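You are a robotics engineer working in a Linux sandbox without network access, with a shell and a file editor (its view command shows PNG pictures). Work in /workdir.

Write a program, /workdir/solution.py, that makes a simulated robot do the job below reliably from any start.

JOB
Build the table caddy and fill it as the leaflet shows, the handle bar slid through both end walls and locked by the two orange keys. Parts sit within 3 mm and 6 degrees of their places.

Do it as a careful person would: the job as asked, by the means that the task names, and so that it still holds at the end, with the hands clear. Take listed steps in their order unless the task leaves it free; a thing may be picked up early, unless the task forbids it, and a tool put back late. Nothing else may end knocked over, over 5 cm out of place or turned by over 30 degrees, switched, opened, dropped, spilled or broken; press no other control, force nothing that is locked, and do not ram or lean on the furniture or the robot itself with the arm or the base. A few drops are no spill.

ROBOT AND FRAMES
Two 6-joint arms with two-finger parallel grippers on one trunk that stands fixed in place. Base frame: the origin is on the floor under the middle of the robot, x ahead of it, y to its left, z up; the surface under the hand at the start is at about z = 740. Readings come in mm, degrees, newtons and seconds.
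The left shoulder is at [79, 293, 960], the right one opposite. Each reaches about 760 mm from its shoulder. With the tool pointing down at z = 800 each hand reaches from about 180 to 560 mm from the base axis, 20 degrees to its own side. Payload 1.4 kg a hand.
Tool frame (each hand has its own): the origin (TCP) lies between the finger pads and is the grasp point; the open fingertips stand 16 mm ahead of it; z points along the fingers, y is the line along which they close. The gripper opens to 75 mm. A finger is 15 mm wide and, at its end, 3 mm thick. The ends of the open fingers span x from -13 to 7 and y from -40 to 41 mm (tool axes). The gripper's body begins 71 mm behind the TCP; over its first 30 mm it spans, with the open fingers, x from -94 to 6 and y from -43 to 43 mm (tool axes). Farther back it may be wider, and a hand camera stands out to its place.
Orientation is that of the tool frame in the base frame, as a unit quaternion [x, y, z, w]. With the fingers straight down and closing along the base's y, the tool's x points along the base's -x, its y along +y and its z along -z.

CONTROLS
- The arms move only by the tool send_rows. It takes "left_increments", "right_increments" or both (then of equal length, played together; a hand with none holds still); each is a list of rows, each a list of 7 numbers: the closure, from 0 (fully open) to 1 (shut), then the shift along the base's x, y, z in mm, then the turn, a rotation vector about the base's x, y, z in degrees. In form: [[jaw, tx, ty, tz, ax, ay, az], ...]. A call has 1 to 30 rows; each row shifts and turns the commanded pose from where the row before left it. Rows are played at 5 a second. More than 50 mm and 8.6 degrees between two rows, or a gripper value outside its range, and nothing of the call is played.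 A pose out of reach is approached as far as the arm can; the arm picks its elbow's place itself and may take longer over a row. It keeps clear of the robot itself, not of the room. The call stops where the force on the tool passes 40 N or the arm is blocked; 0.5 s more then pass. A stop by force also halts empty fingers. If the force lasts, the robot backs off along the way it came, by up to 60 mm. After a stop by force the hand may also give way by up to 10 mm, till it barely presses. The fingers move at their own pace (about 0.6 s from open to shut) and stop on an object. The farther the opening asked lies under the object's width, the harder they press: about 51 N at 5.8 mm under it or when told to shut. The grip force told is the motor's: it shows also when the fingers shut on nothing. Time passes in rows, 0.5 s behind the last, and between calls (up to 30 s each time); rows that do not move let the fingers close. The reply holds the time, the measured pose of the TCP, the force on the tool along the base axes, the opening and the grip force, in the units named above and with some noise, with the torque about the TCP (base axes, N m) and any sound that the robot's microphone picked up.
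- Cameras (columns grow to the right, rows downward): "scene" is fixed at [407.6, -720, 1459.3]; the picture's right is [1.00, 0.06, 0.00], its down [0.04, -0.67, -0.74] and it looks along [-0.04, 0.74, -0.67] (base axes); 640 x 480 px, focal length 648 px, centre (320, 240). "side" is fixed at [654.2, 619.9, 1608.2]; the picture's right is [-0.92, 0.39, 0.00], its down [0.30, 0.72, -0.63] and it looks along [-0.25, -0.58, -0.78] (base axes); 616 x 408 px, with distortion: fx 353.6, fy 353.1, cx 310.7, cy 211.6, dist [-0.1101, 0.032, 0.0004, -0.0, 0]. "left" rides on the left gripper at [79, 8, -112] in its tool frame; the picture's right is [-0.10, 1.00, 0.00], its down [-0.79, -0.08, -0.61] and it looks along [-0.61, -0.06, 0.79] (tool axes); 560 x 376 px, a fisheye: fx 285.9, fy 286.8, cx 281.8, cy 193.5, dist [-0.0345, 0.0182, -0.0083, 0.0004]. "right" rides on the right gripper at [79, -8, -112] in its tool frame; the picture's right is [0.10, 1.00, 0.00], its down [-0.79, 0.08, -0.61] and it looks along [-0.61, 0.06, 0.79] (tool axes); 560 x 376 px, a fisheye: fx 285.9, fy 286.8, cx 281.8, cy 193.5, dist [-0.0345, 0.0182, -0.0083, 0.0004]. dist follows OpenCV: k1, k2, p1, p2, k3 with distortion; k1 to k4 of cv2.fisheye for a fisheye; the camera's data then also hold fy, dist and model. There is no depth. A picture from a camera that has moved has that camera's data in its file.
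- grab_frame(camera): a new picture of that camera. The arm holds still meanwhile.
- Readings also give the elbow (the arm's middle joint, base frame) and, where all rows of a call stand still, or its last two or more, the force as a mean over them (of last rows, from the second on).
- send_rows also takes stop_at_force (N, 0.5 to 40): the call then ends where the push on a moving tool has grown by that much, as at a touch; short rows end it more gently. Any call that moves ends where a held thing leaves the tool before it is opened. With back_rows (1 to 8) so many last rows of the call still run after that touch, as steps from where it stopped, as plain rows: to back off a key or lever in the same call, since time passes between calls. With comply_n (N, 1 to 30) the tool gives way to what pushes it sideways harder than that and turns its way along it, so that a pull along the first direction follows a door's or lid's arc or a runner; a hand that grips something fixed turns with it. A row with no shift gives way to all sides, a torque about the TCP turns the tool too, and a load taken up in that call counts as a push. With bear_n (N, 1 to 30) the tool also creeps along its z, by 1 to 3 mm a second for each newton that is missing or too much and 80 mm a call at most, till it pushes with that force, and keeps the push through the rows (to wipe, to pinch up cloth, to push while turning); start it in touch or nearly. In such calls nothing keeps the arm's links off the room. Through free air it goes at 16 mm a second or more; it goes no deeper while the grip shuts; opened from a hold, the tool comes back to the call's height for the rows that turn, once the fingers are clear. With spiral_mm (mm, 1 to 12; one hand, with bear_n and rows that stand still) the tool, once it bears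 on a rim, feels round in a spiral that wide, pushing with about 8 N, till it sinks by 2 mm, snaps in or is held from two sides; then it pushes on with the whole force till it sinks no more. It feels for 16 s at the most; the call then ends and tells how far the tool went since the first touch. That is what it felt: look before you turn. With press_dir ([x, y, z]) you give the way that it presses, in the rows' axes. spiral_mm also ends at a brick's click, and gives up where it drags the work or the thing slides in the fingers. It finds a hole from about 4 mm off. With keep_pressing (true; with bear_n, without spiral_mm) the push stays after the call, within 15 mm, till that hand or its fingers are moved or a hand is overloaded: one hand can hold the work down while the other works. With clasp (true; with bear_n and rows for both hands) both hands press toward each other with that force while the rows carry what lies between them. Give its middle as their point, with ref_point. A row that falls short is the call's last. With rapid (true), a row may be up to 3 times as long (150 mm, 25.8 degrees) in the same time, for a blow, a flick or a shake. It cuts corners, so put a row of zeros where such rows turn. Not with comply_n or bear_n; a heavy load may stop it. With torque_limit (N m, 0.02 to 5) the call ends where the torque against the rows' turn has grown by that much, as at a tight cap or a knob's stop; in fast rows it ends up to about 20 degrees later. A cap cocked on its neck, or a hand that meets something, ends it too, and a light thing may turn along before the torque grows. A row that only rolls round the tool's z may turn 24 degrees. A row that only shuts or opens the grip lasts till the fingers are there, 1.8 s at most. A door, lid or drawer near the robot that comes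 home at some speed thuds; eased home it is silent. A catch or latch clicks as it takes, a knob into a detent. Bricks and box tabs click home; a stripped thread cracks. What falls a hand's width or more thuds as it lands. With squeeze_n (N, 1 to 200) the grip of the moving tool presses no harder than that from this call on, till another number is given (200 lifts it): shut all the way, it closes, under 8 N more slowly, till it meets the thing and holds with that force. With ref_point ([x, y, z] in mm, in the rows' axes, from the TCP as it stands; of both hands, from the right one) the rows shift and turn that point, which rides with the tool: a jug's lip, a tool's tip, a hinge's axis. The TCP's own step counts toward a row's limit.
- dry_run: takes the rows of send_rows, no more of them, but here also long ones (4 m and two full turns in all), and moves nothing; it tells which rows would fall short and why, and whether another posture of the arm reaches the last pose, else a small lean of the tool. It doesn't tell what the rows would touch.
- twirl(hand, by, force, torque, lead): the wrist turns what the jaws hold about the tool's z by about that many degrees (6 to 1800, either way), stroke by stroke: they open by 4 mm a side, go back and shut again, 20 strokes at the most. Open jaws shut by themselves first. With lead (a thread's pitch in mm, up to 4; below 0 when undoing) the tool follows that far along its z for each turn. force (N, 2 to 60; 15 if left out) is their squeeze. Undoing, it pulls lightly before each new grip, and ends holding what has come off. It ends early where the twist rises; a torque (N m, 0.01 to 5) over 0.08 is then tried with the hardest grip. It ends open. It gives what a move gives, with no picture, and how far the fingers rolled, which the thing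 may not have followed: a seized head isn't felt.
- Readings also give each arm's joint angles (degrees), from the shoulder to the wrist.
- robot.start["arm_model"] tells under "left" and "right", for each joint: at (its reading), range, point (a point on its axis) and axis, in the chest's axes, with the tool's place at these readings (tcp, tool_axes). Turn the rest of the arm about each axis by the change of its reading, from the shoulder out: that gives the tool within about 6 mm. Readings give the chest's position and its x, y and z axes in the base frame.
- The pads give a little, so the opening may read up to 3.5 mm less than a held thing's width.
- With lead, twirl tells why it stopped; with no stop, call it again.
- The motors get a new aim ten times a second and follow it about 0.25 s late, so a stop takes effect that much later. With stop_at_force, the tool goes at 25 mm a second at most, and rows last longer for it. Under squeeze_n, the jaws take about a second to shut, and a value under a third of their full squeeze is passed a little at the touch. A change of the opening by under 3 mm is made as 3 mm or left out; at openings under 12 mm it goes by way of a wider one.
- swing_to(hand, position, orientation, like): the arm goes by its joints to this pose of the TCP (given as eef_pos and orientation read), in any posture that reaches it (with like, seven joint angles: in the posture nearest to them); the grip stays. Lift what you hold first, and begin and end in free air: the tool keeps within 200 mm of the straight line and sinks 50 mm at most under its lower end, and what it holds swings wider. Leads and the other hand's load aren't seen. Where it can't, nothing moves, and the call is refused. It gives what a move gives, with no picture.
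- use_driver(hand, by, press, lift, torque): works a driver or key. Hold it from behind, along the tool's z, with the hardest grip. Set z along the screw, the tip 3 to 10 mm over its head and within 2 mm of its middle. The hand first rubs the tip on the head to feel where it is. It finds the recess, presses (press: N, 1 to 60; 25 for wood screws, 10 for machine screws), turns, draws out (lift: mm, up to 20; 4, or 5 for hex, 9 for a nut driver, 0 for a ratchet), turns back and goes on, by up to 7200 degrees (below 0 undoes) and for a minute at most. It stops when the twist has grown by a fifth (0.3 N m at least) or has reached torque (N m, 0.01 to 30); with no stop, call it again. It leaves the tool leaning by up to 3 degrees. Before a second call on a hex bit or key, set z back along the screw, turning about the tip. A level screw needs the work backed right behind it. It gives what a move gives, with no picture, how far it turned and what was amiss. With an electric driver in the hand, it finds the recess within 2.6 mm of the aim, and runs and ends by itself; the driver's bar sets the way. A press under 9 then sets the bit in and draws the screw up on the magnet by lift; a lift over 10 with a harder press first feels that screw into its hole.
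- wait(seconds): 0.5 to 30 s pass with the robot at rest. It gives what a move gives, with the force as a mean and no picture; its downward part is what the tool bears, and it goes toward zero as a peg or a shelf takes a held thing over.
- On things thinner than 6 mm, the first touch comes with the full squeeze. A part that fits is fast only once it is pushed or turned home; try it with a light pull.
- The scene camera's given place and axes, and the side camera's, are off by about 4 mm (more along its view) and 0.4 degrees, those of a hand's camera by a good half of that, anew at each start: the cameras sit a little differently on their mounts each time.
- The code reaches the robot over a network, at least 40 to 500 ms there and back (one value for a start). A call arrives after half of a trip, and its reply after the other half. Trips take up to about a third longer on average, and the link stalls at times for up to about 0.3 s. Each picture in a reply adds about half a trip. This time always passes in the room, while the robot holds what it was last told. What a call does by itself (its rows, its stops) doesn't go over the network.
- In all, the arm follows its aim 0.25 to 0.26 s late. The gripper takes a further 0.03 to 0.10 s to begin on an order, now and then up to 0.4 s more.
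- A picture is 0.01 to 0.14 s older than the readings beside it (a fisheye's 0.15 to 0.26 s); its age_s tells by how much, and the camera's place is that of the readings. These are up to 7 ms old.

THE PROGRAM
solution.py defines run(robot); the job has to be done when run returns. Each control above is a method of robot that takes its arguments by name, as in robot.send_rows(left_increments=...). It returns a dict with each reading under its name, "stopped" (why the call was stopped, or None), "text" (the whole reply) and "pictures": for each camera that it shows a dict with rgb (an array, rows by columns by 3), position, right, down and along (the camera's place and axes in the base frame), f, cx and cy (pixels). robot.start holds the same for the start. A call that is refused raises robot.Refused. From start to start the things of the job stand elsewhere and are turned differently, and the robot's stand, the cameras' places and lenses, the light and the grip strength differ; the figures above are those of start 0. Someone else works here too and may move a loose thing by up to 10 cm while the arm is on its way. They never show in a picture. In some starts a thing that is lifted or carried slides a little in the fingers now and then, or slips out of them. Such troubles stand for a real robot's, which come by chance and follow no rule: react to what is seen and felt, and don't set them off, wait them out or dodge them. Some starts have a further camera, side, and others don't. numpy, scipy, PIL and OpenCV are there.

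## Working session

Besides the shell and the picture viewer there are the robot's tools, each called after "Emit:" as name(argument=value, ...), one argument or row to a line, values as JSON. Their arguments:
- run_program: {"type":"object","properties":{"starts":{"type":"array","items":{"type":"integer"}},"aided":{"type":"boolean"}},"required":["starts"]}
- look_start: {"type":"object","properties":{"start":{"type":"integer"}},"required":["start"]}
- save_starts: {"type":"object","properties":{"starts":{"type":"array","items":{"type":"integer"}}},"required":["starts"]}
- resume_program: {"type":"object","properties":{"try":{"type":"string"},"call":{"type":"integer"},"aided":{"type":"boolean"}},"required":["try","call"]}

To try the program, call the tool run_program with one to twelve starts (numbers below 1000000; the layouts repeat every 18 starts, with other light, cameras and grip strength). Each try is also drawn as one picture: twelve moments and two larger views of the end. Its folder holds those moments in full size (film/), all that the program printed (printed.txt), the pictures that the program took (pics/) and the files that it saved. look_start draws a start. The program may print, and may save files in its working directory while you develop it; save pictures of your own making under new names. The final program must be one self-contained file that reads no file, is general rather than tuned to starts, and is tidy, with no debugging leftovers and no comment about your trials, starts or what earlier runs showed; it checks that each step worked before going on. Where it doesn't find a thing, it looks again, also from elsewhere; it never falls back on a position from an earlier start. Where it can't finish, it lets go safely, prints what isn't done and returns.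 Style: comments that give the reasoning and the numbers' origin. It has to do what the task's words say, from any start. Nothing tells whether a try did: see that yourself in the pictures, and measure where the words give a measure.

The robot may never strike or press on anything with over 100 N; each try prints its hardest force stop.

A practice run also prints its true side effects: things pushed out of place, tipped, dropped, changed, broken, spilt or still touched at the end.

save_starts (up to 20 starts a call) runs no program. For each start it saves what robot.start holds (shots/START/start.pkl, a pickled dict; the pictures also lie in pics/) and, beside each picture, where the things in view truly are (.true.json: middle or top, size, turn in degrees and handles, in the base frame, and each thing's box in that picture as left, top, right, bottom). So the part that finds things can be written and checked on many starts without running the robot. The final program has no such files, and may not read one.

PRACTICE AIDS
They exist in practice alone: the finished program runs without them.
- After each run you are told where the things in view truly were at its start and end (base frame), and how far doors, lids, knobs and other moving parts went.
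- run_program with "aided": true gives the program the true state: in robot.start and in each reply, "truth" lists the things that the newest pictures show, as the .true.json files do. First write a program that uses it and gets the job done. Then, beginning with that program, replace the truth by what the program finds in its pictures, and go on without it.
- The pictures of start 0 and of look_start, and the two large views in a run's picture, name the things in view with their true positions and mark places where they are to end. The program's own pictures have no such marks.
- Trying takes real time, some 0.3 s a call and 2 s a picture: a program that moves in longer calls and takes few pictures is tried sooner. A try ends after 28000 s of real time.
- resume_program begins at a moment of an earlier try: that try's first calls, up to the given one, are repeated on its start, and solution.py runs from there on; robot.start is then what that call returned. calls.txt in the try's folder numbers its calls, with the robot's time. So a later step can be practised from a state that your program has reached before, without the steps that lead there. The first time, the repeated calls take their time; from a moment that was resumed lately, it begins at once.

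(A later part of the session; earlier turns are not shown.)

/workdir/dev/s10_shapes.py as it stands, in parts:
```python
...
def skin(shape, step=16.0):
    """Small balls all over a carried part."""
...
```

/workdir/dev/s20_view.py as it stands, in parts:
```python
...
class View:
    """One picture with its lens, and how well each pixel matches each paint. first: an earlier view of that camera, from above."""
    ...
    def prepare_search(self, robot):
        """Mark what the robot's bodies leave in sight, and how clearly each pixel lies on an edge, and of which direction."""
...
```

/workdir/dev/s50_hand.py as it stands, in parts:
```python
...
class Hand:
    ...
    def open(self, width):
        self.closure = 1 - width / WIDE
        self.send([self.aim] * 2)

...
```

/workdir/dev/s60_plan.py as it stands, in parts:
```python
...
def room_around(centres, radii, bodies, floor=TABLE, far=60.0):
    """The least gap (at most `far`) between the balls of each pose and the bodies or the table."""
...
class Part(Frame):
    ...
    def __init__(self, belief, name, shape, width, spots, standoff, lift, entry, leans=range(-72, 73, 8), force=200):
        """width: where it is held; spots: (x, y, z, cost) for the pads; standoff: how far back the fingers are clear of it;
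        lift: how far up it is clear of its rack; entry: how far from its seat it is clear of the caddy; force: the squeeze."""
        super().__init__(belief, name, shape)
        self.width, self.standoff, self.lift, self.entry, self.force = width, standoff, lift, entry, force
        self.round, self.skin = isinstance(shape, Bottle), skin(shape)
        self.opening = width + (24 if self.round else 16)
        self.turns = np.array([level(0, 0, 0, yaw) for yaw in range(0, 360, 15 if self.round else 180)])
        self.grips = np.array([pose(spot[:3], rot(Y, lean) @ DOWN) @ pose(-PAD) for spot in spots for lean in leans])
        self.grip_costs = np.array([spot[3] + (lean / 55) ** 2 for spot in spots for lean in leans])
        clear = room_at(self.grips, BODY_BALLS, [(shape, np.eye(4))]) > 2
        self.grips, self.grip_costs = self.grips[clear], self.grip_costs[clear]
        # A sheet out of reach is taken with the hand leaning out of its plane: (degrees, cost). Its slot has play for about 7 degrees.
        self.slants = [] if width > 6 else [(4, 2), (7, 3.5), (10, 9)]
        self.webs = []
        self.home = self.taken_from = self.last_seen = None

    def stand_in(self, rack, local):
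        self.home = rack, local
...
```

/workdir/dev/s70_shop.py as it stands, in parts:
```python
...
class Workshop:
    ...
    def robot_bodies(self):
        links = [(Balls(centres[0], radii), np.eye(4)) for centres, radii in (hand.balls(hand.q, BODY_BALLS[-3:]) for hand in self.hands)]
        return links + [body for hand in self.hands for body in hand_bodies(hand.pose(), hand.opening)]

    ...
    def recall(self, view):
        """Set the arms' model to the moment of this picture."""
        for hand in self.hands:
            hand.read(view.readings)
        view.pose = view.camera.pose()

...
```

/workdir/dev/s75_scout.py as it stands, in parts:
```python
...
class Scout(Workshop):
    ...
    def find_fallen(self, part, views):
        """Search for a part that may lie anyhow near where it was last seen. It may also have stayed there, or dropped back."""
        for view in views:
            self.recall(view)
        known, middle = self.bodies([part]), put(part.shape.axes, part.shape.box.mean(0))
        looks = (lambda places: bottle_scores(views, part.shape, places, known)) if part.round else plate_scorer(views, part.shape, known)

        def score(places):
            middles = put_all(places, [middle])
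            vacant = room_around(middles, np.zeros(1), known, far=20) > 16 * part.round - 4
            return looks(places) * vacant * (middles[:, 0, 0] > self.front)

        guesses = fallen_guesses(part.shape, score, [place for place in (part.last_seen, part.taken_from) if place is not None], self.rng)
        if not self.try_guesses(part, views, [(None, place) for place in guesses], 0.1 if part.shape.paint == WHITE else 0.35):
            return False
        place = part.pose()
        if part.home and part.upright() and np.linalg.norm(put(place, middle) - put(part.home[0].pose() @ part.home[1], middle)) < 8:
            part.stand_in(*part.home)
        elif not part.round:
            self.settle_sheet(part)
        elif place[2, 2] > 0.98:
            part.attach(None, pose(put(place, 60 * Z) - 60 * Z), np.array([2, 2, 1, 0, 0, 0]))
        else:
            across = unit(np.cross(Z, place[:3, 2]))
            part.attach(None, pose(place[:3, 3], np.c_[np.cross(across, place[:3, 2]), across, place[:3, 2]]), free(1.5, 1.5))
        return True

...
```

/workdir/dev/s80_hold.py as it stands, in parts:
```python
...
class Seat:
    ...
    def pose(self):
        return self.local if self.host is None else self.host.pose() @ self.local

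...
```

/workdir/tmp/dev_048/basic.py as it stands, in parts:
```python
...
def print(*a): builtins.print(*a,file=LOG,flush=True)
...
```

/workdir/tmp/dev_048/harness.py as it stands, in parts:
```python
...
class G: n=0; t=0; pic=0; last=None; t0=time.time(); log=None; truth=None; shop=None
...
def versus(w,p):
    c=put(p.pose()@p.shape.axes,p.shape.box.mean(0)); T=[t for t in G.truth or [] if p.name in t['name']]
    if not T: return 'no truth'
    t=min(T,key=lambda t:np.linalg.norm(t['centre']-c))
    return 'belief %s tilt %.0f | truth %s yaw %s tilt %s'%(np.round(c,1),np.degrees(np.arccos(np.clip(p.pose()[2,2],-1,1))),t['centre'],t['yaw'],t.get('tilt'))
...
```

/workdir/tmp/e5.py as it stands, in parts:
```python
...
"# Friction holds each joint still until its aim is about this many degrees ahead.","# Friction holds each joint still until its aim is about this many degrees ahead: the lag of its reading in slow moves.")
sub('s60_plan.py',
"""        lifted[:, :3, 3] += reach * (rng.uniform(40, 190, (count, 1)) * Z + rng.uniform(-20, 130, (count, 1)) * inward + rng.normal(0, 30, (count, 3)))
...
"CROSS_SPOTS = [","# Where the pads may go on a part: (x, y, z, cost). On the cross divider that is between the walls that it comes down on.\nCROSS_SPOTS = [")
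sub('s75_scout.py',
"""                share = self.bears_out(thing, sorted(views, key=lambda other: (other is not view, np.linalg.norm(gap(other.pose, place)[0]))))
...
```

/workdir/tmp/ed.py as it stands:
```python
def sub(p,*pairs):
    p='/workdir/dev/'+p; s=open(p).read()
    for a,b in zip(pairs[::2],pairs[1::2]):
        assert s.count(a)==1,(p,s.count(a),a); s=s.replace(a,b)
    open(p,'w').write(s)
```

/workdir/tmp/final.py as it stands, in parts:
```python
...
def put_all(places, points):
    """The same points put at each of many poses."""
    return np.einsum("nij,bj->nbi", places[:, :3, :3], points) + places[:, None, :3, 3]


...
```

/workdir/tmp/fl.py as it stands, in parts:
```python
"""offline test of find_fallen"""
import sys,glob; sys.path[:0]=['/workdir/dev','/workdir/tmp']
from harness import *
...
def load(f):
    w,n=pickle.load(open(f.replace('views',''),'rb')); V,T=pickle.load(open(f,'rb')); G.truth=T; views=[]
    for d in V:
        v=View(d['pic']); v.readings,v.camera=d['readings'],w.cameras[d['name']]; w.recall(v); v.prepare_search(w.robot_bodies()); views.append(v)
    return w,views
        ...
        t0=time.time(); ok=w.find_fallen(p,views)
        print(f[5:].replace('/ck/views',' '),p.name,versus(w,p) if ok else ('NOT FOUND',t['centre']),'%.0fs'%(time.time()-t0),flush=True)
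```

```bash
cd /workdir; export OMP_NUM_THREADS=1; cat > tmp/fl2.py <<'E'
from fl import *
import s75_scout
def load2(f):
    w,n=pickle.load(open(f.replace('views',''),'rb')); V,T=pickle.load(open(f,'rb')); G.truth=T; views=[]
    for d in V:
        first=next((h.lens for h in w.hands if h.side==d['name']),None)
        v=View(d['pic'],first); v.readings,v.camera=d['readings'],w.cameras[d['name']]; w.recall(v); v.prepare_search(w.robot_bodies()); views.append(v)
    for p in w.things:
        if isinstance(p,Part): p.__dict__.setdefault('not_at',[])
    return w,views
S=[]
def note(self,*a):
    if 'guess' in a[0]: S.append(a[-1])
Workshop.note=note
for a in sys.argv[1:]:
    if a[0]=='-': continue
    r,n,k=a.split(':'); f=glob.glob('runs/%s/ck/views%s.pk'%(r.replace('_','_start'),n))[0]
    for seed in (0,1):
        w,views=load2(f); p=next(b for b in w.bottles if b.name.startswith(k)); p.parent=p.anchor=None; S.clear(); w.rng=w.belief.rng=np.random.default_rng(seed)
        t0=time.time(); ok=w.find_fallen(p,views)
        print(a,versus(w,p) if ok else 'NOT FOUND',np.round(p.pose()[:3,2],1) if ok else '',S,'%.0fs'%(time.time()-t0),flush=True)
E
python - <<'E'
import sys; sys.path.insert(0,'/workdir/tmp')
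from ed import sub
sub('s75_scout.py',
"""            vacant = room_around(middles, np.zeros(1), known, far=20) > 16 * part.round - 4
            return looks(places) * vacant * (middles[:, 0, 0] > self.front)
""","""            possible = room_around(middles, np.zeros(1), known, far=20) > 16 * part.round - 4
            possible &= (middles[:, 0, 0] > self.front) & (middles[:, 0, 0] < self.right_rack.pose()[0, 3] + 170)
            if part.round:   # it has to rest on something; else the leaflet's print may pass for it
                possible &= room_around(put_all(places, part.skin[:, :3]), part.skin[:, 3], known, far=10) < 6
            for miss in part.not_at:
                possible &= np.linalg.norm(middles[:, 0] - miss, axis=1) > 30
            return looks(places) * possible
""",
"0.1 if part.shape.paint == WHITE else 0.35):","0.45 if part.round else 0.35):")
sub('s60_plan.py',
"""        self.home = self.taken_from = self.last_seen = None
""","""        self.home = self.taken_from = self.last_seen = None
        self.not_at = []   # places where it seemed to lie, but the fingers found nothing
""")
E
ls runs/049_start2*/ck/views* runs/050*/ck/views* | tr '\n' ' ' | sed 's/runs\/0[45][90]_start//g; s/\/ck\/views/:/g'
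(python tmp/fl2.py 049_20:54:salt 049_20:91:salt 049_21:137:salt 050_21:157:salt 050_21:251:salt 049_22:196:salt 049_23:274:salt > tmp/o1.txt 2>&1 &) ; python tmp/fl2.py 049_20:170:pepp 049_20:210:pepp 049_20:802:must 049_21:297:pepp 049_21:418:sauc 049_22:261:pepp 049_23:57:pepp 049_20:743:sauc; sleep 10; cat tmp/o1.txt
```

```text
20:170.pk 20:190.pk 20:210.pk 20:246.pk 20:266.pk 20:286.pk 20:310.pk 20:330.pk 20:350.pk 20:374.pk 20:394.pk 20:414.pk 20:438.pk 20:458.pk 20:478.pk 20:502.pk 20:522.pk 20:54.pk 20:542.pk 20:566.pk 20:586.pk 20:622.pk 20:642.pk 20:666.pk 20:686.pk 20:706.pk 20:743.pk 20:802.pk 20:91.pk 21:137.pk 21:297.pk 21:418.pk 21:57.pk 21:77.pk 21:97.pk 22:117.pk 22:196.pk 22:261.pk 22:54.pk 23:119.pk 23:195.pk 23:274.pk 23:57.pk 21:157.pk 21:251.pk 049_20:170:pepp NOT FOUND  [0.05, 0.04, 0.14, 0.21, 0.16, 0.17, 0.18, 0.05] 16s
049_20:170:pepp NOT FOUND  [0.06, 0.03, 0.21, 0.28, 0.05, 0.19, 0.19, 0.17] 17s
049_20:210:pepp NOT FOUND  [0.18, 0.03, 0.04, 0.16, 0.32, 0.03, 0.06, 0.02] 17s
049_20:210:pepp NOT FOUND  [0.03, 0.09, 0.05, 0.03, 0.02, 0.06, 0.06, 0.05] 15s
049_20:802:must belief [369.6 267.4 760.8] tilt 89 | truth [367.0, 271.0, 761.0] yaw 48.0 tilt 90 [-0.7  0.7  0. ] [0.66, 0.67, 0.36, 0.67, 0.64, 0.38, 0.4, 0.4] 17s
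049_20:802:must belief [369.8 266.9 760.9] tilt 90 | truth [367.0, 271.0, 761.0] yaw 48.0 tilt 90 [-0.7  0.7  0. ] [0.66, 0.66, 0.65, 0.67, 0.68, 0.41, 0.3, 0.67] 17s
049_21:297:pepp belief [403.4 403.8 764.2] tilt 92 | truth [413.0, 418.0, 761.0] yaw 58.0 tilt 90 [-0.8  0.6 -0. ] [0.66, 0.48, 0.68, 0.66, 0.54, 0.6, 0.48] 15s
049_21:297:pepp belief [404.3 407.2 761.8] tilt 89 | truth [413.0, 418.0, 761.0] yaw 58.0 tilt 90 [-0.9  0.5  0. ] [0.66, 0.48, 0.47, 0.42, 0.46, 0.43] 15s
049_21:418:sauc belief [549.8 427.8 761.3] tilt 91 | truth [560.0, 439.0, 761.0] yaw -69.0 tilt 90 [-0.9 -0.3 -0. ] [0.53, 0.54, 0.67, 0.09] 14s
049_21:418:sauc belief [550.  427.4 761.4] tilt 91 | truth [560.0, 439.0, 761.0] yaw -69.0 tilt 90 [-0.9 -0.3 -0. ] [0.54, 0.68] 14s
049_22:261:pepp belief [439.2 320.9 760.3] tilt 88 | truth [449.0, 320.0, 761.0] yaw 96.0 tilt 90 [1.  0.1 0. ] [0.71, 0.54, 0.56, 0.53] 16s
049_22:261:pepp belief [439.2 320.9 760.4] tilt 88 | truth [449.0, 320.0, 761.0] yaw 96.0 tilt 90 [1.  0.1 0. ] [0.71, 0.55, 0.56] 15s
049_23:57:pepp belief [306.2 460.8 761.8] tilt 89 | truth [304.0, 468.0, 761.0] yaw 19.0 tilt 90 [-0.3  0.9  0. ] [0.49, 0.57, 0.56, 0.46, 0.03, 0.28, 0.52, 0.48] 16s
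049_23:57:pepp belief [307.  458.2 762.5] tilt 89 | truth [304.0, 468.0, 761.0] yaw 19.0 tilt 90 [-0.3  0.9  0. ] [0.45, 0.57, 0.57, 0.58, 0.26] 15s
049_20:743:sauc belief [369.  224.9 790.8] tilt 0 | truth [366.0, 229.0, 791.0] yaw 12.0 tilt 0 [0. 0. 1.] [0.6, 0.6, 0.61, 0.6, 0.61, 0.61, 0.6, 0.6] 16s
049_20:743:sauc belief [368.9 225.  790.8] tilt 0 | truth [366.0, 229.0, 791.0] yaw 12.0 tilt 0 [0. 0. 1.] [0.6, 0.61, 0.6, 0.61, 0.61, 0.61, 0.6, 0.6] 15s
049_20:54:salt belief [591.5 427.  760. ] tilt 89 | truth [589.0, 429.0, 761.0] yaw -43.0 tilt 90 [0.7 0.7 0. ] [0.5, 0.52, 0.04, 0.41, 0.54, 0.04, 0.05, 0.04] 17s
049_20:54:salt belief [591.7 427.4 759.7] tilt 91 | truth [589.0, 429.0, 761.0] yaw -43.0 tilt 90 [ 0.7  0.7 -0. ] [0.5, 0.04, 0.07, 0.36, 0.43, 0.53, 0.08, 0.47] 16s
049_20:91:salt belief [581.2 437.4 759.9] tilt 90 | truth [581.0, 439.0, 761.0] yaw -48.0 tilt 90 [0.7 0.7 0. ] [0.56, 0.55, 0.48, 0.64, 0.06] 16s
049_20:91:salt belief [581.3 436.4 760.4] tilt 91 | truth [581.0, 439.0, 761.0] yaw -48.0 tilt 90 [ 0.7  0.7 -0. ] [0.55, 0.54, 0.04, 0.51, 0.61, 0.03] 16s
049_21:137:salt belief [617.1 184.3 763.8] tilt 89 | truth [622.0, 197.0, 761.0] yaw 79.0 tilt 90 [ 1.  -0.2  0. ] [0.06, 0.41, 0.08, 0.08, 0.04, 0.55, 0.43, 0.04] 15s
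049_21:137:salt belief [618.7 184.5 763.7] tilt 95 | truth [622.0, 197.0, 761.0] yaw 79.0 tilt 90 [ 1.  -0.1 -0.1] [0.31, 0.06, 0.06, 0.12, 0.06, 0.45, 0.08, 0.06] 15s
050_21:157:salt NOT FOUND  [0.06, 0.06, 0.42, 0.26, 0.06, 0.37, 0.07, 0.33] 15s
050_21:157:salt NOT FOUND  [0.32, 0.06, 0.06, 0.41, 0.04, 0.07, 0.25, 0.35] 15s
050_21:251:salt belief [620.3 186.8 760.5] tilt 87 | truth [622.0, 197.0, 761.0] yaw 79.0 tilt 90 [ 1.  -0.2  0. ] [0.06, 0.3, 0.07, 0.36, 0.43, 0.52, 0.09, 0.06] 15s
050_21:251:salt belief [619.7 186.3 761.1] tilt 88 | truth [622.0, 197.0, 761.0] yaw 79.0 tilt 90 [ 1.  -0.2  0. ] [0.31, 0.06, 0.32, 0.06, 0.4, 0.51, 0.09, 0.38] 15s
049_22:196:salt belief [251.5 151.3 780.4] tilt 0 | truth [260.0, 150.0, 781.0] yaw 156.0 tilt 0 [0. 0. 1.] [0.42, 0.49, 0.47, 0.47, 0.49, 0.47, 0.47, 0.49] 16s
049_22:196:salt belief [251.8 151.4 780.6] tilt 0 | truth [260.0, 150.0, 781.0] yaw 156.0 tilt 0 [0. 0. 1.] [0.47, 0.47, 0.48, 0.46, 0.48, 0.49, 0.4] 15s
049_23:274:salt belief [329.1 196.3 780.8] tilt 0 | truth [328.0, 201.0, 781.0] yaw 43.0 tilt 0 [0. 0. 1.] [0.59, 0.56, 0.55, 0.56, 0.56, 0.59, 0.59, 0.55] 17s
049_23:274:salt belief [329.  196.3 780.6] tilt 0 | truth [328.0, 201.0, 781.0] yaw 43.0 tilt 0 [0. 0. 1.] [0.6, 0.59, 0.58, 0.57, 0.54, 0.55, 0.48] 16s
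```

```bash
cd /workdir; ls dev tmp | head -150; wc -l dev/*.py
```

```text
dev:
__pycache__
basic.py
cam.py
harness.py
header.txt
kin.py
s00_math.py
s10_shapes.py
s20_view.py
s25_find.py
s30_chain.py
s40_belief.py
s50_hand.py
s60_plan.py
s70_shop.py
s75_scout.py
s80_hold.py
s81_salvage.py
s82_site.py
s85_build.py
tools.py

tmp:
__pycache__
a.png
b.png
bd.out
bd.pk
bd.py
bd2.py
bd3.py
bd4.py
bd5.py
body.py
bp.py
build.py
c6.py
cal.pk
cal1.py
cal2.py
cal3.py
ctl.py
dbg.py
dev_028
dev_032
dev_035
dev_038
dev_046
dev_047
dev_048
drops.py
drops2.py
dry.py
e1.py
e2.py
e3.py
e4.py
e5.py
ed.py
ek.py
ek2.py
ek3.py
f1.py
f1.txt
f2.py
f2.txt
fake.py
far.py
fd.py
fd2.py
fd3.py
fd4.py
fd5.py
fd6.py
final.py
final_037.py
fing.pk
fing.py
fing2.py
fk2.py
fk3.py
fk3a.txt
fk3b.txt
fk4.py
fk_0.pk
fk_1.pk
fk_10.pk
fk_12.pk
fk_13.pk
fk_3.pk
fk_4.pk
fk_6.pk
fk_7.pk
fk_9.pk
fl.py
fl2.py
fr.py
full.py
full_old.py
fv.py
g1.py
g2.py
gates.py
geo.pkl
geo.py
j045.txt
j046.txt
j047.txt
j048.txt
judge.py
lay.py
leaf.py
m.png
m.py
m1.png
mem.py
mont.py
mv.py
mv2.py
mv3.pk
mv3.py
mv4.py
o.png
o1
o1.txt
o2
o2.txt
ov.py
pk.py
pl.py
pp.py
pp2.py
pp3.py
pp4.py
pv.py
pv2.py
q.py
res.py
s85_old.py
scenes0.png
scenes1.png
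sd.py
sd2.py
sd3.py
sd42.pk
sd52.pk
st.py
st2.py
sum.py
    39 dev/basic.py
    31 dev/cam.py
   143 dev/harness.py
    41 dev/kin.py
   103 dev/s00_math.py
   258 dev/s10_shapes.py
   249 dev/s20_view.py
   161 dev/s25_find.py
    92 dev/s30_chain.py
   226 dev/s40_belief.py
   150 dev/s50_hand.py
   246 dev/s60_plan.py
   216 dev/s70_shop.py
   220 dev/s75_scout.py
   270 dev/s80_hold.py
   157 dev/s81_salvage.py
   203 dev/s82_site.py
   324 dev/s85_build.py
    31 dev/tools.py
  3160 total
```

```bash
cd /workdir; cat dev/s81_salvage.py
```

```text
from s80_hold import *

# ---------------------------------------------------------------- parts that have fallen

AWAY = pose((0, 0, -55))   # a hand this much farther back than its standoff is clear of the other one


class Salvager(Handler):
    def grip_costs(self, hand, part, seat):
        return self.seat_costs(hand, part, seat.pose(), part.grips).min(1) + part.grip_costs

    def pinches(self, part, place):
        """The ways to pinch a part that lies at this place, as (cost, hand, web, grip), best first."""
        options, bodies = [], self.obstacles([part], place[0, 3] + 80)
        for hand in self.hands:
            for web in part.webs:
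                costs = station_costs(hand, part, place @ web.grips, 30 * Z, bodies, web.opening) + web.costs
                costs += self.rng.random(len(costs))   # so that a second try isn't just the same
                options += [(cost, hand, web, grip) for cost, grip in zip(costs, web.grips) if np.isfinite(cost)]
        return sorted(options, key=lambda option: option[0])

    def passing_pinch(self, part, place, seat):
        """The best pinch, if any, from which the other hand can take the part over and seat it. The first web is meant for that."""
        taking = {hand: self.grip_costs(self.partner(hand), part, seat).min() / 2 for hand in self.hands}
        options = [(cost + taking[hand], hand, web, grip) for cost, hand, web, grip in self.pinches(part, place) if web is part.webs[0]]
        for cost, hand, web, grip in sorted(options, key=lambda option: option[0])[:8]:
            if np.isfinite(cost) and len(self.plan_hand_over(hand, part, grip, web.width, seat)) > 2:
                return cost, hand, web, grip
        return None

    def pick_up(self, part, seat):
        """Pinch a part that lies flat, and lift it."""
        for attempt in range(4):
            option = self.passing_pinch(part, part.pose(), seat) or next(iter(self.pinches(part, part.pose())), None)
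            if option is None:
                raise Trouble(f"no way to pick up the {part.name} as it lies")
            _, hand, web, grip = option
            if self.reach_for(hand, part, grip, web.opening, attempt == 0):
                break
        else:
            raise Trouble(f"the {part.name} doesn't stay in one place")
        if part.round:
            hand.arrive(part.pose() @ grip, 1.5)
        else:
            self.straddle(hand, part, grip)
        part.taken_from = part.pose()
        hand.shut(part.force)
        self.note("   shut", hand.opening)
        if not hand.holds(web.width):
            raise Trouble(f"missed the {part.name}")
        hand.load, hand.span, hand.pinching = part, web.width, True
        part.attach(hand.tool, inv(hand.pose()) @ part.pose(), EXACT)
        self.get_clear(hand, 30)
        self.sight_load(hand)

    def sight_load(self, hand):
        """A pinched part may sag. Its face is toward the hand's own camera."""
        part, pads = hand.load, hand.pose() @ pose(PAD)
        part.loosen(free(1.5, 2), pads)
        self.refit([self.look(hand)], part, [free(2, 8), free(3, 25)], pads)

    def plan_hand_over(self, giver, part, pinch, span, seat, count=12000):
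        """Angles for the giver and a grip for its partner, by which that can take over the part and seat it; best first."""
        taker, rng = self.partner(giver), self.rng
        costs, bodies = self.grip_costs(taker, part, seat), self.obstacles([part])
        which = rng.choice(np.argsort(costs)[:np.clip(np.isfinite(costs).sum(), 1, 16)], count)
        grips = part.turns[rng.integers(len(part.turns), size=count)] @ part.grips[which]
        tools = nudges(np.c_[rng.uniform((280, -120, 920), (450, 120, 1060), (count, 3)), np.zeros((count, 3))])
        tools[:, :3, :3] = Rotation.random(count, rng).as_matrix()
        tools = tools[giver.chain.margin(giver.solve(tools)).min(1) > 8]
        if part.round:   # a bottle isn't to be turned on its head
            tools = tools[(tools @ inv(pinch))[:, 2, 2] > 0]
        which, grips = which[:len(tools)], grips[:len(tools)]
        taking, back = tools @ inv(pinch) @ grips, pose((0, 0, -part.standoff))
        giving, taking = giver.solve([tools, tools @ back]), taker.solve([taking, taking @ back, taking @ back @ AWAY])
        costs = costs[which] + strain(giver, giving).max(0) + strain(taker, taking).max(0)
        options, held, empty = [], part.balls(pinch, span), hand_balls(part.opening)
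        for i in np.argsort(costs)[:min(150, np.isfinite(costs).sum())]:
            (first, radii), (second, their_radii) = giver.balls(giving[0, i], hand_balls(span)), taker.balls(taking[:, i], empty)
            fingers = between(first, radii, second, their_radii).min()
            rest = between(first[:, radii > 15], radii[radii > 15], second, their_radii).min()
            clear = between(*giver.balls(giving[0, i], held), second[-1], their_radii)[0]
            room = min(arm_room(giver, giving[:, i], held, bodies).min(), arm_room(taker, taking[:, i], empty, bodies).min())
            if fingers > 5 and rest > 22 and clear > 32 and room > 20:
                options.append((costs[i] + 10 / fingers + 30 / rest + 30 / room, giving[0, i], grips[i]))
        return [option[1:] for option in sorted(options, key=lambda option: option[0])]

    def hand_over(self, giver, q, grip):
        """Pass the load to the other hand, which takes it as it would from its rack."""
        part, taker = giver.load, self.partner(giver)
        self.note("hand over", giver.side, q, grip[:3, 3], grip[:3, 2])
        self.go(giver, q)
        self.sight_load(giver)
        taker.open(part.opening + 8)
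        if not self.travel(taker, taker.solve(part.pose() @ grip @ pose((0, 0, -part.standoff)) @ AWAY)):
            raise Trouble(f"the {taker.side} hand can't get to the {part.name}")
        self.look(taker)
        self.close_on(taker, part, grip)
        giver.load = None
        giver.open(giver.span + 4.5)
        giver.glide(giver.pose() @ pose((0, 0, -part.standoff)), 4, pressed=True)
        part.loosen(2 * IN_HAND, taker.pose() @ pose(PAD))
        self.go(giver, REST)

    def table_spots(self):
        """Points on the table within this kit's own stretch of it."""
        spots, middle = AREA[::4, ::4].reshape(-1, 2), (self.left_rack.pose()[:2, 3] + self.right_rack.pose()[:2, 3]) / 2
        return spots[(spots[:, 0] > self.front + 40) & (spots[:, 0] < middle[0] + 50) & (np.abs(spots[:, 1] - middle[1]) < 330)]

    def better_place(self, hand, seat):
        """A free place to lay the load, turned so that it can be taken from there in a way that gets it to its seat."""
        part, spots = hand.load, self.table_spots()
        lying = part.lying(part.pose())
        lying[:2, 3] = 0
        places = np.array([level(*spot, 0, self.rng.uniform(0, 360)) for spot in self.rng.choice(spots, 3000)]) @ lying
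        bodies = self.obstacles([part])
        room = np.minimum(room_at(places, part.skin, bodies), put_all(places, part.skin[:, :3])[..., 0].min(1) - self.front - 10)
        places = places[room > 18]
        costs = station_costs(hand, part, places @ inv(part.local()), 30 * Z, bodies, hand.span + 8) + self.rng.uniform(0, 3, len(places))
        options = []
        for place in places[np.argsort(costs)[:min(60, np.isfinite(costs).sum())]]:
            cost = self.choose(part, place, seat.pose())[0]
            if not np.isfinite(cost):
                cost, *_ = self.passing_pinch(part, place, seat) or [np.inf]
            options += [(cost, place)] * int(np.isfinite(cost))
            if len(options) > 5:
                break
        if not options:
            raise Trouble(f"no good place to lay the {part.name}")
        return min(options, key=lambda option: option[0])[1]

    def lay_down(self, hand, place):
        part, spot = hand.load, Seat(None, place)
        up = place[2, :3]
        self.note("lay down", part.name, place[:3, 3])
        self.go(hand, hand.solve(spot.tool(part, 30 * up)))
        hand.glide(spot.tool(part, -2.5 * up), 3, pressed=True)
        hand.relax()
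        self.release(hand, None, part.lying(part.pose()), EXACT)
        part.loosen(np.array([2, 2, 0.7, 0.3, 0.3, 2]), pose(place[:3, 3]))
        self.look(hand)

    def bring(self, part, seat):
        """As fetch, but by way of other grips if the part lies or is held so that it can't go straight to its seat."""
        for _ in range(6):
            hand = self.holder(part)
            if self.can_seat(part, seat):
                return self.fetch(part, seat)
            if hand is None:
                self.pick_up(part, seat)
                continue
            options = self.plan_hand_over(hand, part, inv(part.local()), hand.span, seat, 30000)
            if options:
                self.hand_over(hand, *options[0])
            else:
                self.lay_down(hand, self.better_place(hand, seat))
        raise Trouble(f"can't get a good grip on the {part.name}")
```

```bash
cd /workdir; cat dev/s75_scout.py; grep -n "not_at\|last_seen\|def lose" dev/*.py
```

```text
from s70_shop import *

# ---------------------------------------------------------------- finding things

# Angles from which the hands' cameras overlook the table between them, the fingers well above all that stands on it.
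LOOKOUTS = {"left": [(15, 0, 75, 85, 0, 10), (-30, 5, 72, 83, 0, -20), (-5, -10, 90, 100, 0, 0)],
            "right": [(35, 5, 72, 83, 0, 20), (0, 0, 75, 85, 0, 0), (15, -10, 90, 100, 0, 10)]}


class Scout(Workshop):
    front = AREA[0, 0, 0]   # x of the table's near edge

    def family(self, thing):
        return [thing] + [other for other in self.things if other.parent is thing]

    def searchable(self, name):
        view = self.picture(name)
        view.prepare_search(self.robot_bodies())
        return view

    def overlook(self, hands, jitter):
        """Pictures from the lookouts, each moved at random by up to `jitter` degrees, and from the scene camera."""
        views = []
        for hand in hands:
            for q in LOOKOUTS[hand.side]:
                q = q + jitter * self.rng.uniform(-1, 1, 6) * (1, 0.3, 0.3, 0.6, 1, 2)
                self.go(hand, np.clip(q, *(hand.chain.limits + (3, -3)).T))
                views.append(self.searchable(hand.side))
                self.sight_fingertips(hand, views[-1])
                self.refine(views[-1])
        return views + [self.searchable("scene")]

    def bears_out(self, thing, views):
        """Fit a thing with all that stands in it. Gives the share of its edges found."""
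        found = shown = 0
        for view in views:
            for member, share in self.refine(view, self.family(thing)).items():
                found, shown = found + share * view.shown[member], shown + view.shown[member]
            if found < SEEN * shown:
                break
        return found / (shown + 100)   # a few edges prove little

    def try_guesses(self, thing, views, guesses, best=0.4):
        """Check the first few guesses in all pictures and keep the best, if a share above `best` of its edges is found.

        A guess is a pose, with the view that shows it level there, or with None if it may lie anyhow."""
        belief = self.belief
        before = kept = belief.x.copy(), belief.cov.copy(), thing.anchor
        tried = []
        for view, place in guesses:
            fresh = not any(np.linalg.norm(gap(place, other)) < 15 for other in tried)
            if fresh and len(tried) < 8 and (best < 0.62 or view is None):
                tried.append(place)
                belief.x, belief.cov = before[0].copy(), before[1].copy()
                if view is None:
                    thing.attach(None, place, free(3, 3))
                else:
                    self.recall(view)
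                    thing.spot(place, flat(5, 4), view.camera, place[2, 3])
                nearest = sorted(views, key=lambda other: (other is not view, np.linalg.norm(gap(other.pose, place)[0])))
                share = self.bears_out(thing, nearest)
                self.note("   guess", thing.name, place[:3, 3], round(yaw_of(place)), round(share, 2))
                if share > best:
                    best, kept = share, (belief.x.copy(), belief.cov.copy(), thing.anchor)
        belief.x, belief.cov, thing.anchor = kept
        self.recall(views[-1])
        return kept is not before

    def find_plate(self, thing, height, views, allowed):
        """Search for something flat that lies at this height."""
        sheets = [part for part in self.family(thing)[1:] if not part.round]
        bodies = [(thing.shape, pose((0, 0, height)))] + [(part.shape, pose((0, 0, height)) @ part.local()) for part in sheets]
        for view in views:
            self.recall(view)
        guesses = [(view, shifted(place, height * Z)) for _, view, place in stencil_guesses(views, bodies, allowed)]
        return self.try_guesses(thing, views, guesses)

    def turn_base(self, views):
        """The bare base is square but for its slots: turn it by a quarter if they then fall on dark streaks with wood on both sides."""
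        lines = np.array([[(x, y + across, 0) for across in (-11, -2, 0, 2, 11)]
                          for x in (-33, -28, -23, 23, 28, 33) for y in (-PITCH, 0, PITCH)])
        streaks = np.zeros(2)
        for view in views:
            self.recall(view)
            at = view.pixels([put(self.base.pose() @ level(0, 0, 0, yaw), lines) for yaw in (0, 90)])
            light, wood = view.lookup(view.bright[None], 0, at), view.lookup(view.match, WOOD, at) * view.inside(at)
            streaks += np.sum(soft(light[..., 1:-1].min(2) / light[..., ::4].min(2), 0.9, 0.6) * wood[..., ::4].min(2), 1)
        self.note("   slots", streaks)
        if streaks[1] > 2 * streaks[0] + 2:
            self.base.attach(None, self.base.pose() @ level(0, 0, 0, 90), flat(3, 1))
            for view in views:
                self.refine(view, [self.base])

    def find_bottle(self, part, views, allowed):
        for view in views:
            self.recall(view)
        others = self.bodies([part])
        middles = np.c_[AREA[allowed], np.full(allowed.sum(), TABLE + 12)]
        allowed = allowed.copy()
        allowed[allowed] = room_around(middles[:, None], np.zeros(1), others) > 11.9
        guesses = bottle_guesses(views, part.shape, allowed, others, 3)
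        self.note("   guess", part.name, [(round(score, 2), place[:2, 3]) for score, place in guesses])
        for place in [place for score, place in guesses if score > 0.3]:
            before = self.belief.x.copy(), self.belief.cov.copy(), part.parent, part.anchor
            part.attach(None, place, flat(3, 0))
            supports = [self.refine(view, [part]).get(part, 0) for view in views]
            self.note("      borne out", np.round(supports, 2))
            if max(supports) > 0.5:   # a shadow may pass for the black bottle, but has no such outline
                return True
            self.belief.x, self.belief.cov, part.parent, part.anchor = before
        return False

    def survey(self):
        """Find everything; what isn't found is looked for again from other places."""
        views = []
        for jitter in (0, 10, 15, 15):
            views = views[-7:] + self.overlook(self.hands, jitter)
            for thing, height in ((self.right_rack, 18), (self.left_rack, 18), (self.key_block, 24), (self.base, 12), (self.bar, 18)):
                if not thing.known():
                    self.find_plate(thing, TABLE + height, views, AREA[..., 0] > self.front)
            if self.base.known():
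                self.turn_base(views)
            if self.bar.known():
                self.cradle.attach(None, self.bar.pose(), EXACT)
            if self.right_rack.known() and self.left_rack.known():
                for view in views:
                    self.recall(view)
                nearest = min(put(place @ shape.axes, shape.corners)[:, 0].min() for shape, place in self.bodies())
                self.front = table_front(views, nearest + 10)
                allowed = (AREA[..., 0] > self.front + 15) & (AREA[..., 0] < self.right_rack.pose()[0, 3] + 200)
                for part in self.bottles:
                    if not part.known():
                        self.find_bottle(part, views, allowed)
            missing = [thing.name for thing in self.things if not thing.known()]
            if not missing:
                return
        raise Trouble("can't find the " + ", ".join(missing))

    def relocate(self, thing, views):
        """Search round a loose thing's last place: someone may have moved it by up to 10 cm."""
        last = thing.pose()
        allowed = (np.linalg.norm(AREA - last[:2, 3], axis=2) < 135) & (AREA[..., 0] > self.front)
        if thing in self.bottles:
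            return self.find_bottle(thing, views, allowed)
        found = self.find_plate(thing, last[2, 3], views, allowed)
        # of the ways round that look much the same, the one nearest to the last holds
        turned = yaw_of(thing.pose()) - yaw_of(last)
        back = wrap(turned, 90 if self.family(thing) == [self.base] else 180) - turned
        if abs(back) > 1:
            thing.attach(None, thing.pose() @ level(0, 0, 0, back), flat(2, 1))
            self.refine(views[0], self.family(thing))
        return found

    def find_fallen(self, part, views):
        """Search for a part that may lie anyhow near where it was last seen. It may also have stayed there, or dropped back."""
        for view in views:
            self.recall(view)
        known, middle = self.bodies([part]), put(part.shape.axes, part.shape.box.mean(0))
        looks = (lambda places: bottle_scores(views, part.shape, places, known)) if part.round else plate_scorer(views, part.shape, known)

        def score(places):
            middles = put_all(places, [middle])
            possible = room_around(middles, np.zeros(1), known, far=20) > 16 * part.round - 4
            possible &= (middles[:, 0, 0] > self.front) & (middles[:, 0, 0] < self.right_rack.pose()[0, 3] + 170)
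            if part.round:   # it has to rest on something; else the leaflet's print may pass for it
                possible &= room_around(put_all(places, part.skin[:, :3]), part.skin[:, 3], known, far=10) < 6
            for miss in part.not_at:
                possible &= np.linalg.norm(middles[:, 0] - miss, axis=1) > 30
            return looks(places) * possible

        guesses = fallen_guesses(part.shape, score, [place for place in (part.last_seen, part.taken_from) if place is not None], self.rng)
        if not self.try_guesses(part, views, [(None, place) for place in guesses], 0.45 if part.round else 0.35):
            return False
        place = part.pose()
        if part.home and part.upright() and np.linalg.norm(put(place, middle) - put(part.home[0].pose() @ part.home[1], middle)) < 8:
            part.stand_in(*part.home)
        elif not part.round:
            self.settle_sheet(part)
        elif place[2, 2] > 0.98:
            part.attach(None, pose(put(place, 60 * Z) - 60 * Z), np.array([2, 2, 1, 0, 0, 0]))
        else:
            across = unit(np.cross(Z, place[:3, 2]))
            part.attach(None, pose(place[:3, 3], np.c_[np.cross(across, place[:3, 2]), across, place[:3, 2]]), free(1.5, 1.5))
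        return True

    def settle_sheet(self, part):
        """The tilt of a narrow part is hard to see from afar. If it may lie flat on the table, it is taken to."""
        place, shape = part.pose(), part.shape
        if part is self.bar and place[2, 2] < 0:   # it is the same on both faces, and its grips are reckoned from above
            place = place @ pose(r=rot(X, 180))
            part.attach(None, place, free(1, 1))
        lying = part.lying(place)
        if np.abs(put(lying @ shape.axes, shape.corners) - put(place @ shape.axes, shape.corners)).max() < 4.5:
            part.attach(None, lying, EXACT).loosen(np.array([1.5, 1.5, 0.7, 0.3, 0.3, 1.5]), pose(lying[:3, 3]))

    def recover(self, thing):
        """Look for a part that was dropped or isn't where it should be, from all lookouts and again from others."""
        moved = thing.known() and thing in (self.base, self.bar, *self.bottles) and thing.upright()
        if thing.known():
            thing.last_seen = thing.pose()
        for jitter in (0, 10, 15):
            views = self.overlook([hand for hand in self.hands if hand.load is None], jitter)
            self.keep(views)   # dev
            if (moved and self.relocate(thing, views)) or (thing is not self.base and self.find_fallen(thing, views)):
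                return
        raise Trouble(f"can't find the {thing.name}")

    def look(self, hand):
        """Refine all that this hand's camera sees, and follow up what should show but doesn't. Gives the view."""
        view = self.picture(hand.side)
        support = self.refine(view)
        for thing in [self.base] + self.bottles:
            if thing.parent is None and support.get(thing, 1) < SEEN and view.shown[thing] > 30 and thing.upright():
                view.prepare_search(self.robot_bodies())
                if self.relocate(thing, [view, self.searchable("scene")]):
                    support[thing] = 1.0
        if support.get(self.base, 0) > SEEN and self.family(self.base) == [self.base]:
            self.turn_base([view])
        view.support = support
        return view
dev/s60_plan.py:162:        self.home = self.taken_from = self.last_seen = None
dev/s60_plan.py:163:        self.not_at = []   # places where it seemed to lie, but the fingers found nothing
dev/s60_plan.py:193:    def lose(self):
dev/s60_plan.py:194:        self.last_seen, self.parent, self.anchor = self.pose(), None, None
dev/s75_scout.py:167:            for miss in part.not_at:
dev/s75_scout.py:171:        guesses = fallen_guesses(part.shape, score, [place for place in (part.last_seen, part.taken_from) if place is not None], self.rng)
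dev/s75_scout.py:200:            thing.last_seen = thing.pose()
dev/s85_build.py:258:            if part.last_seen is not None and not part.known():
```

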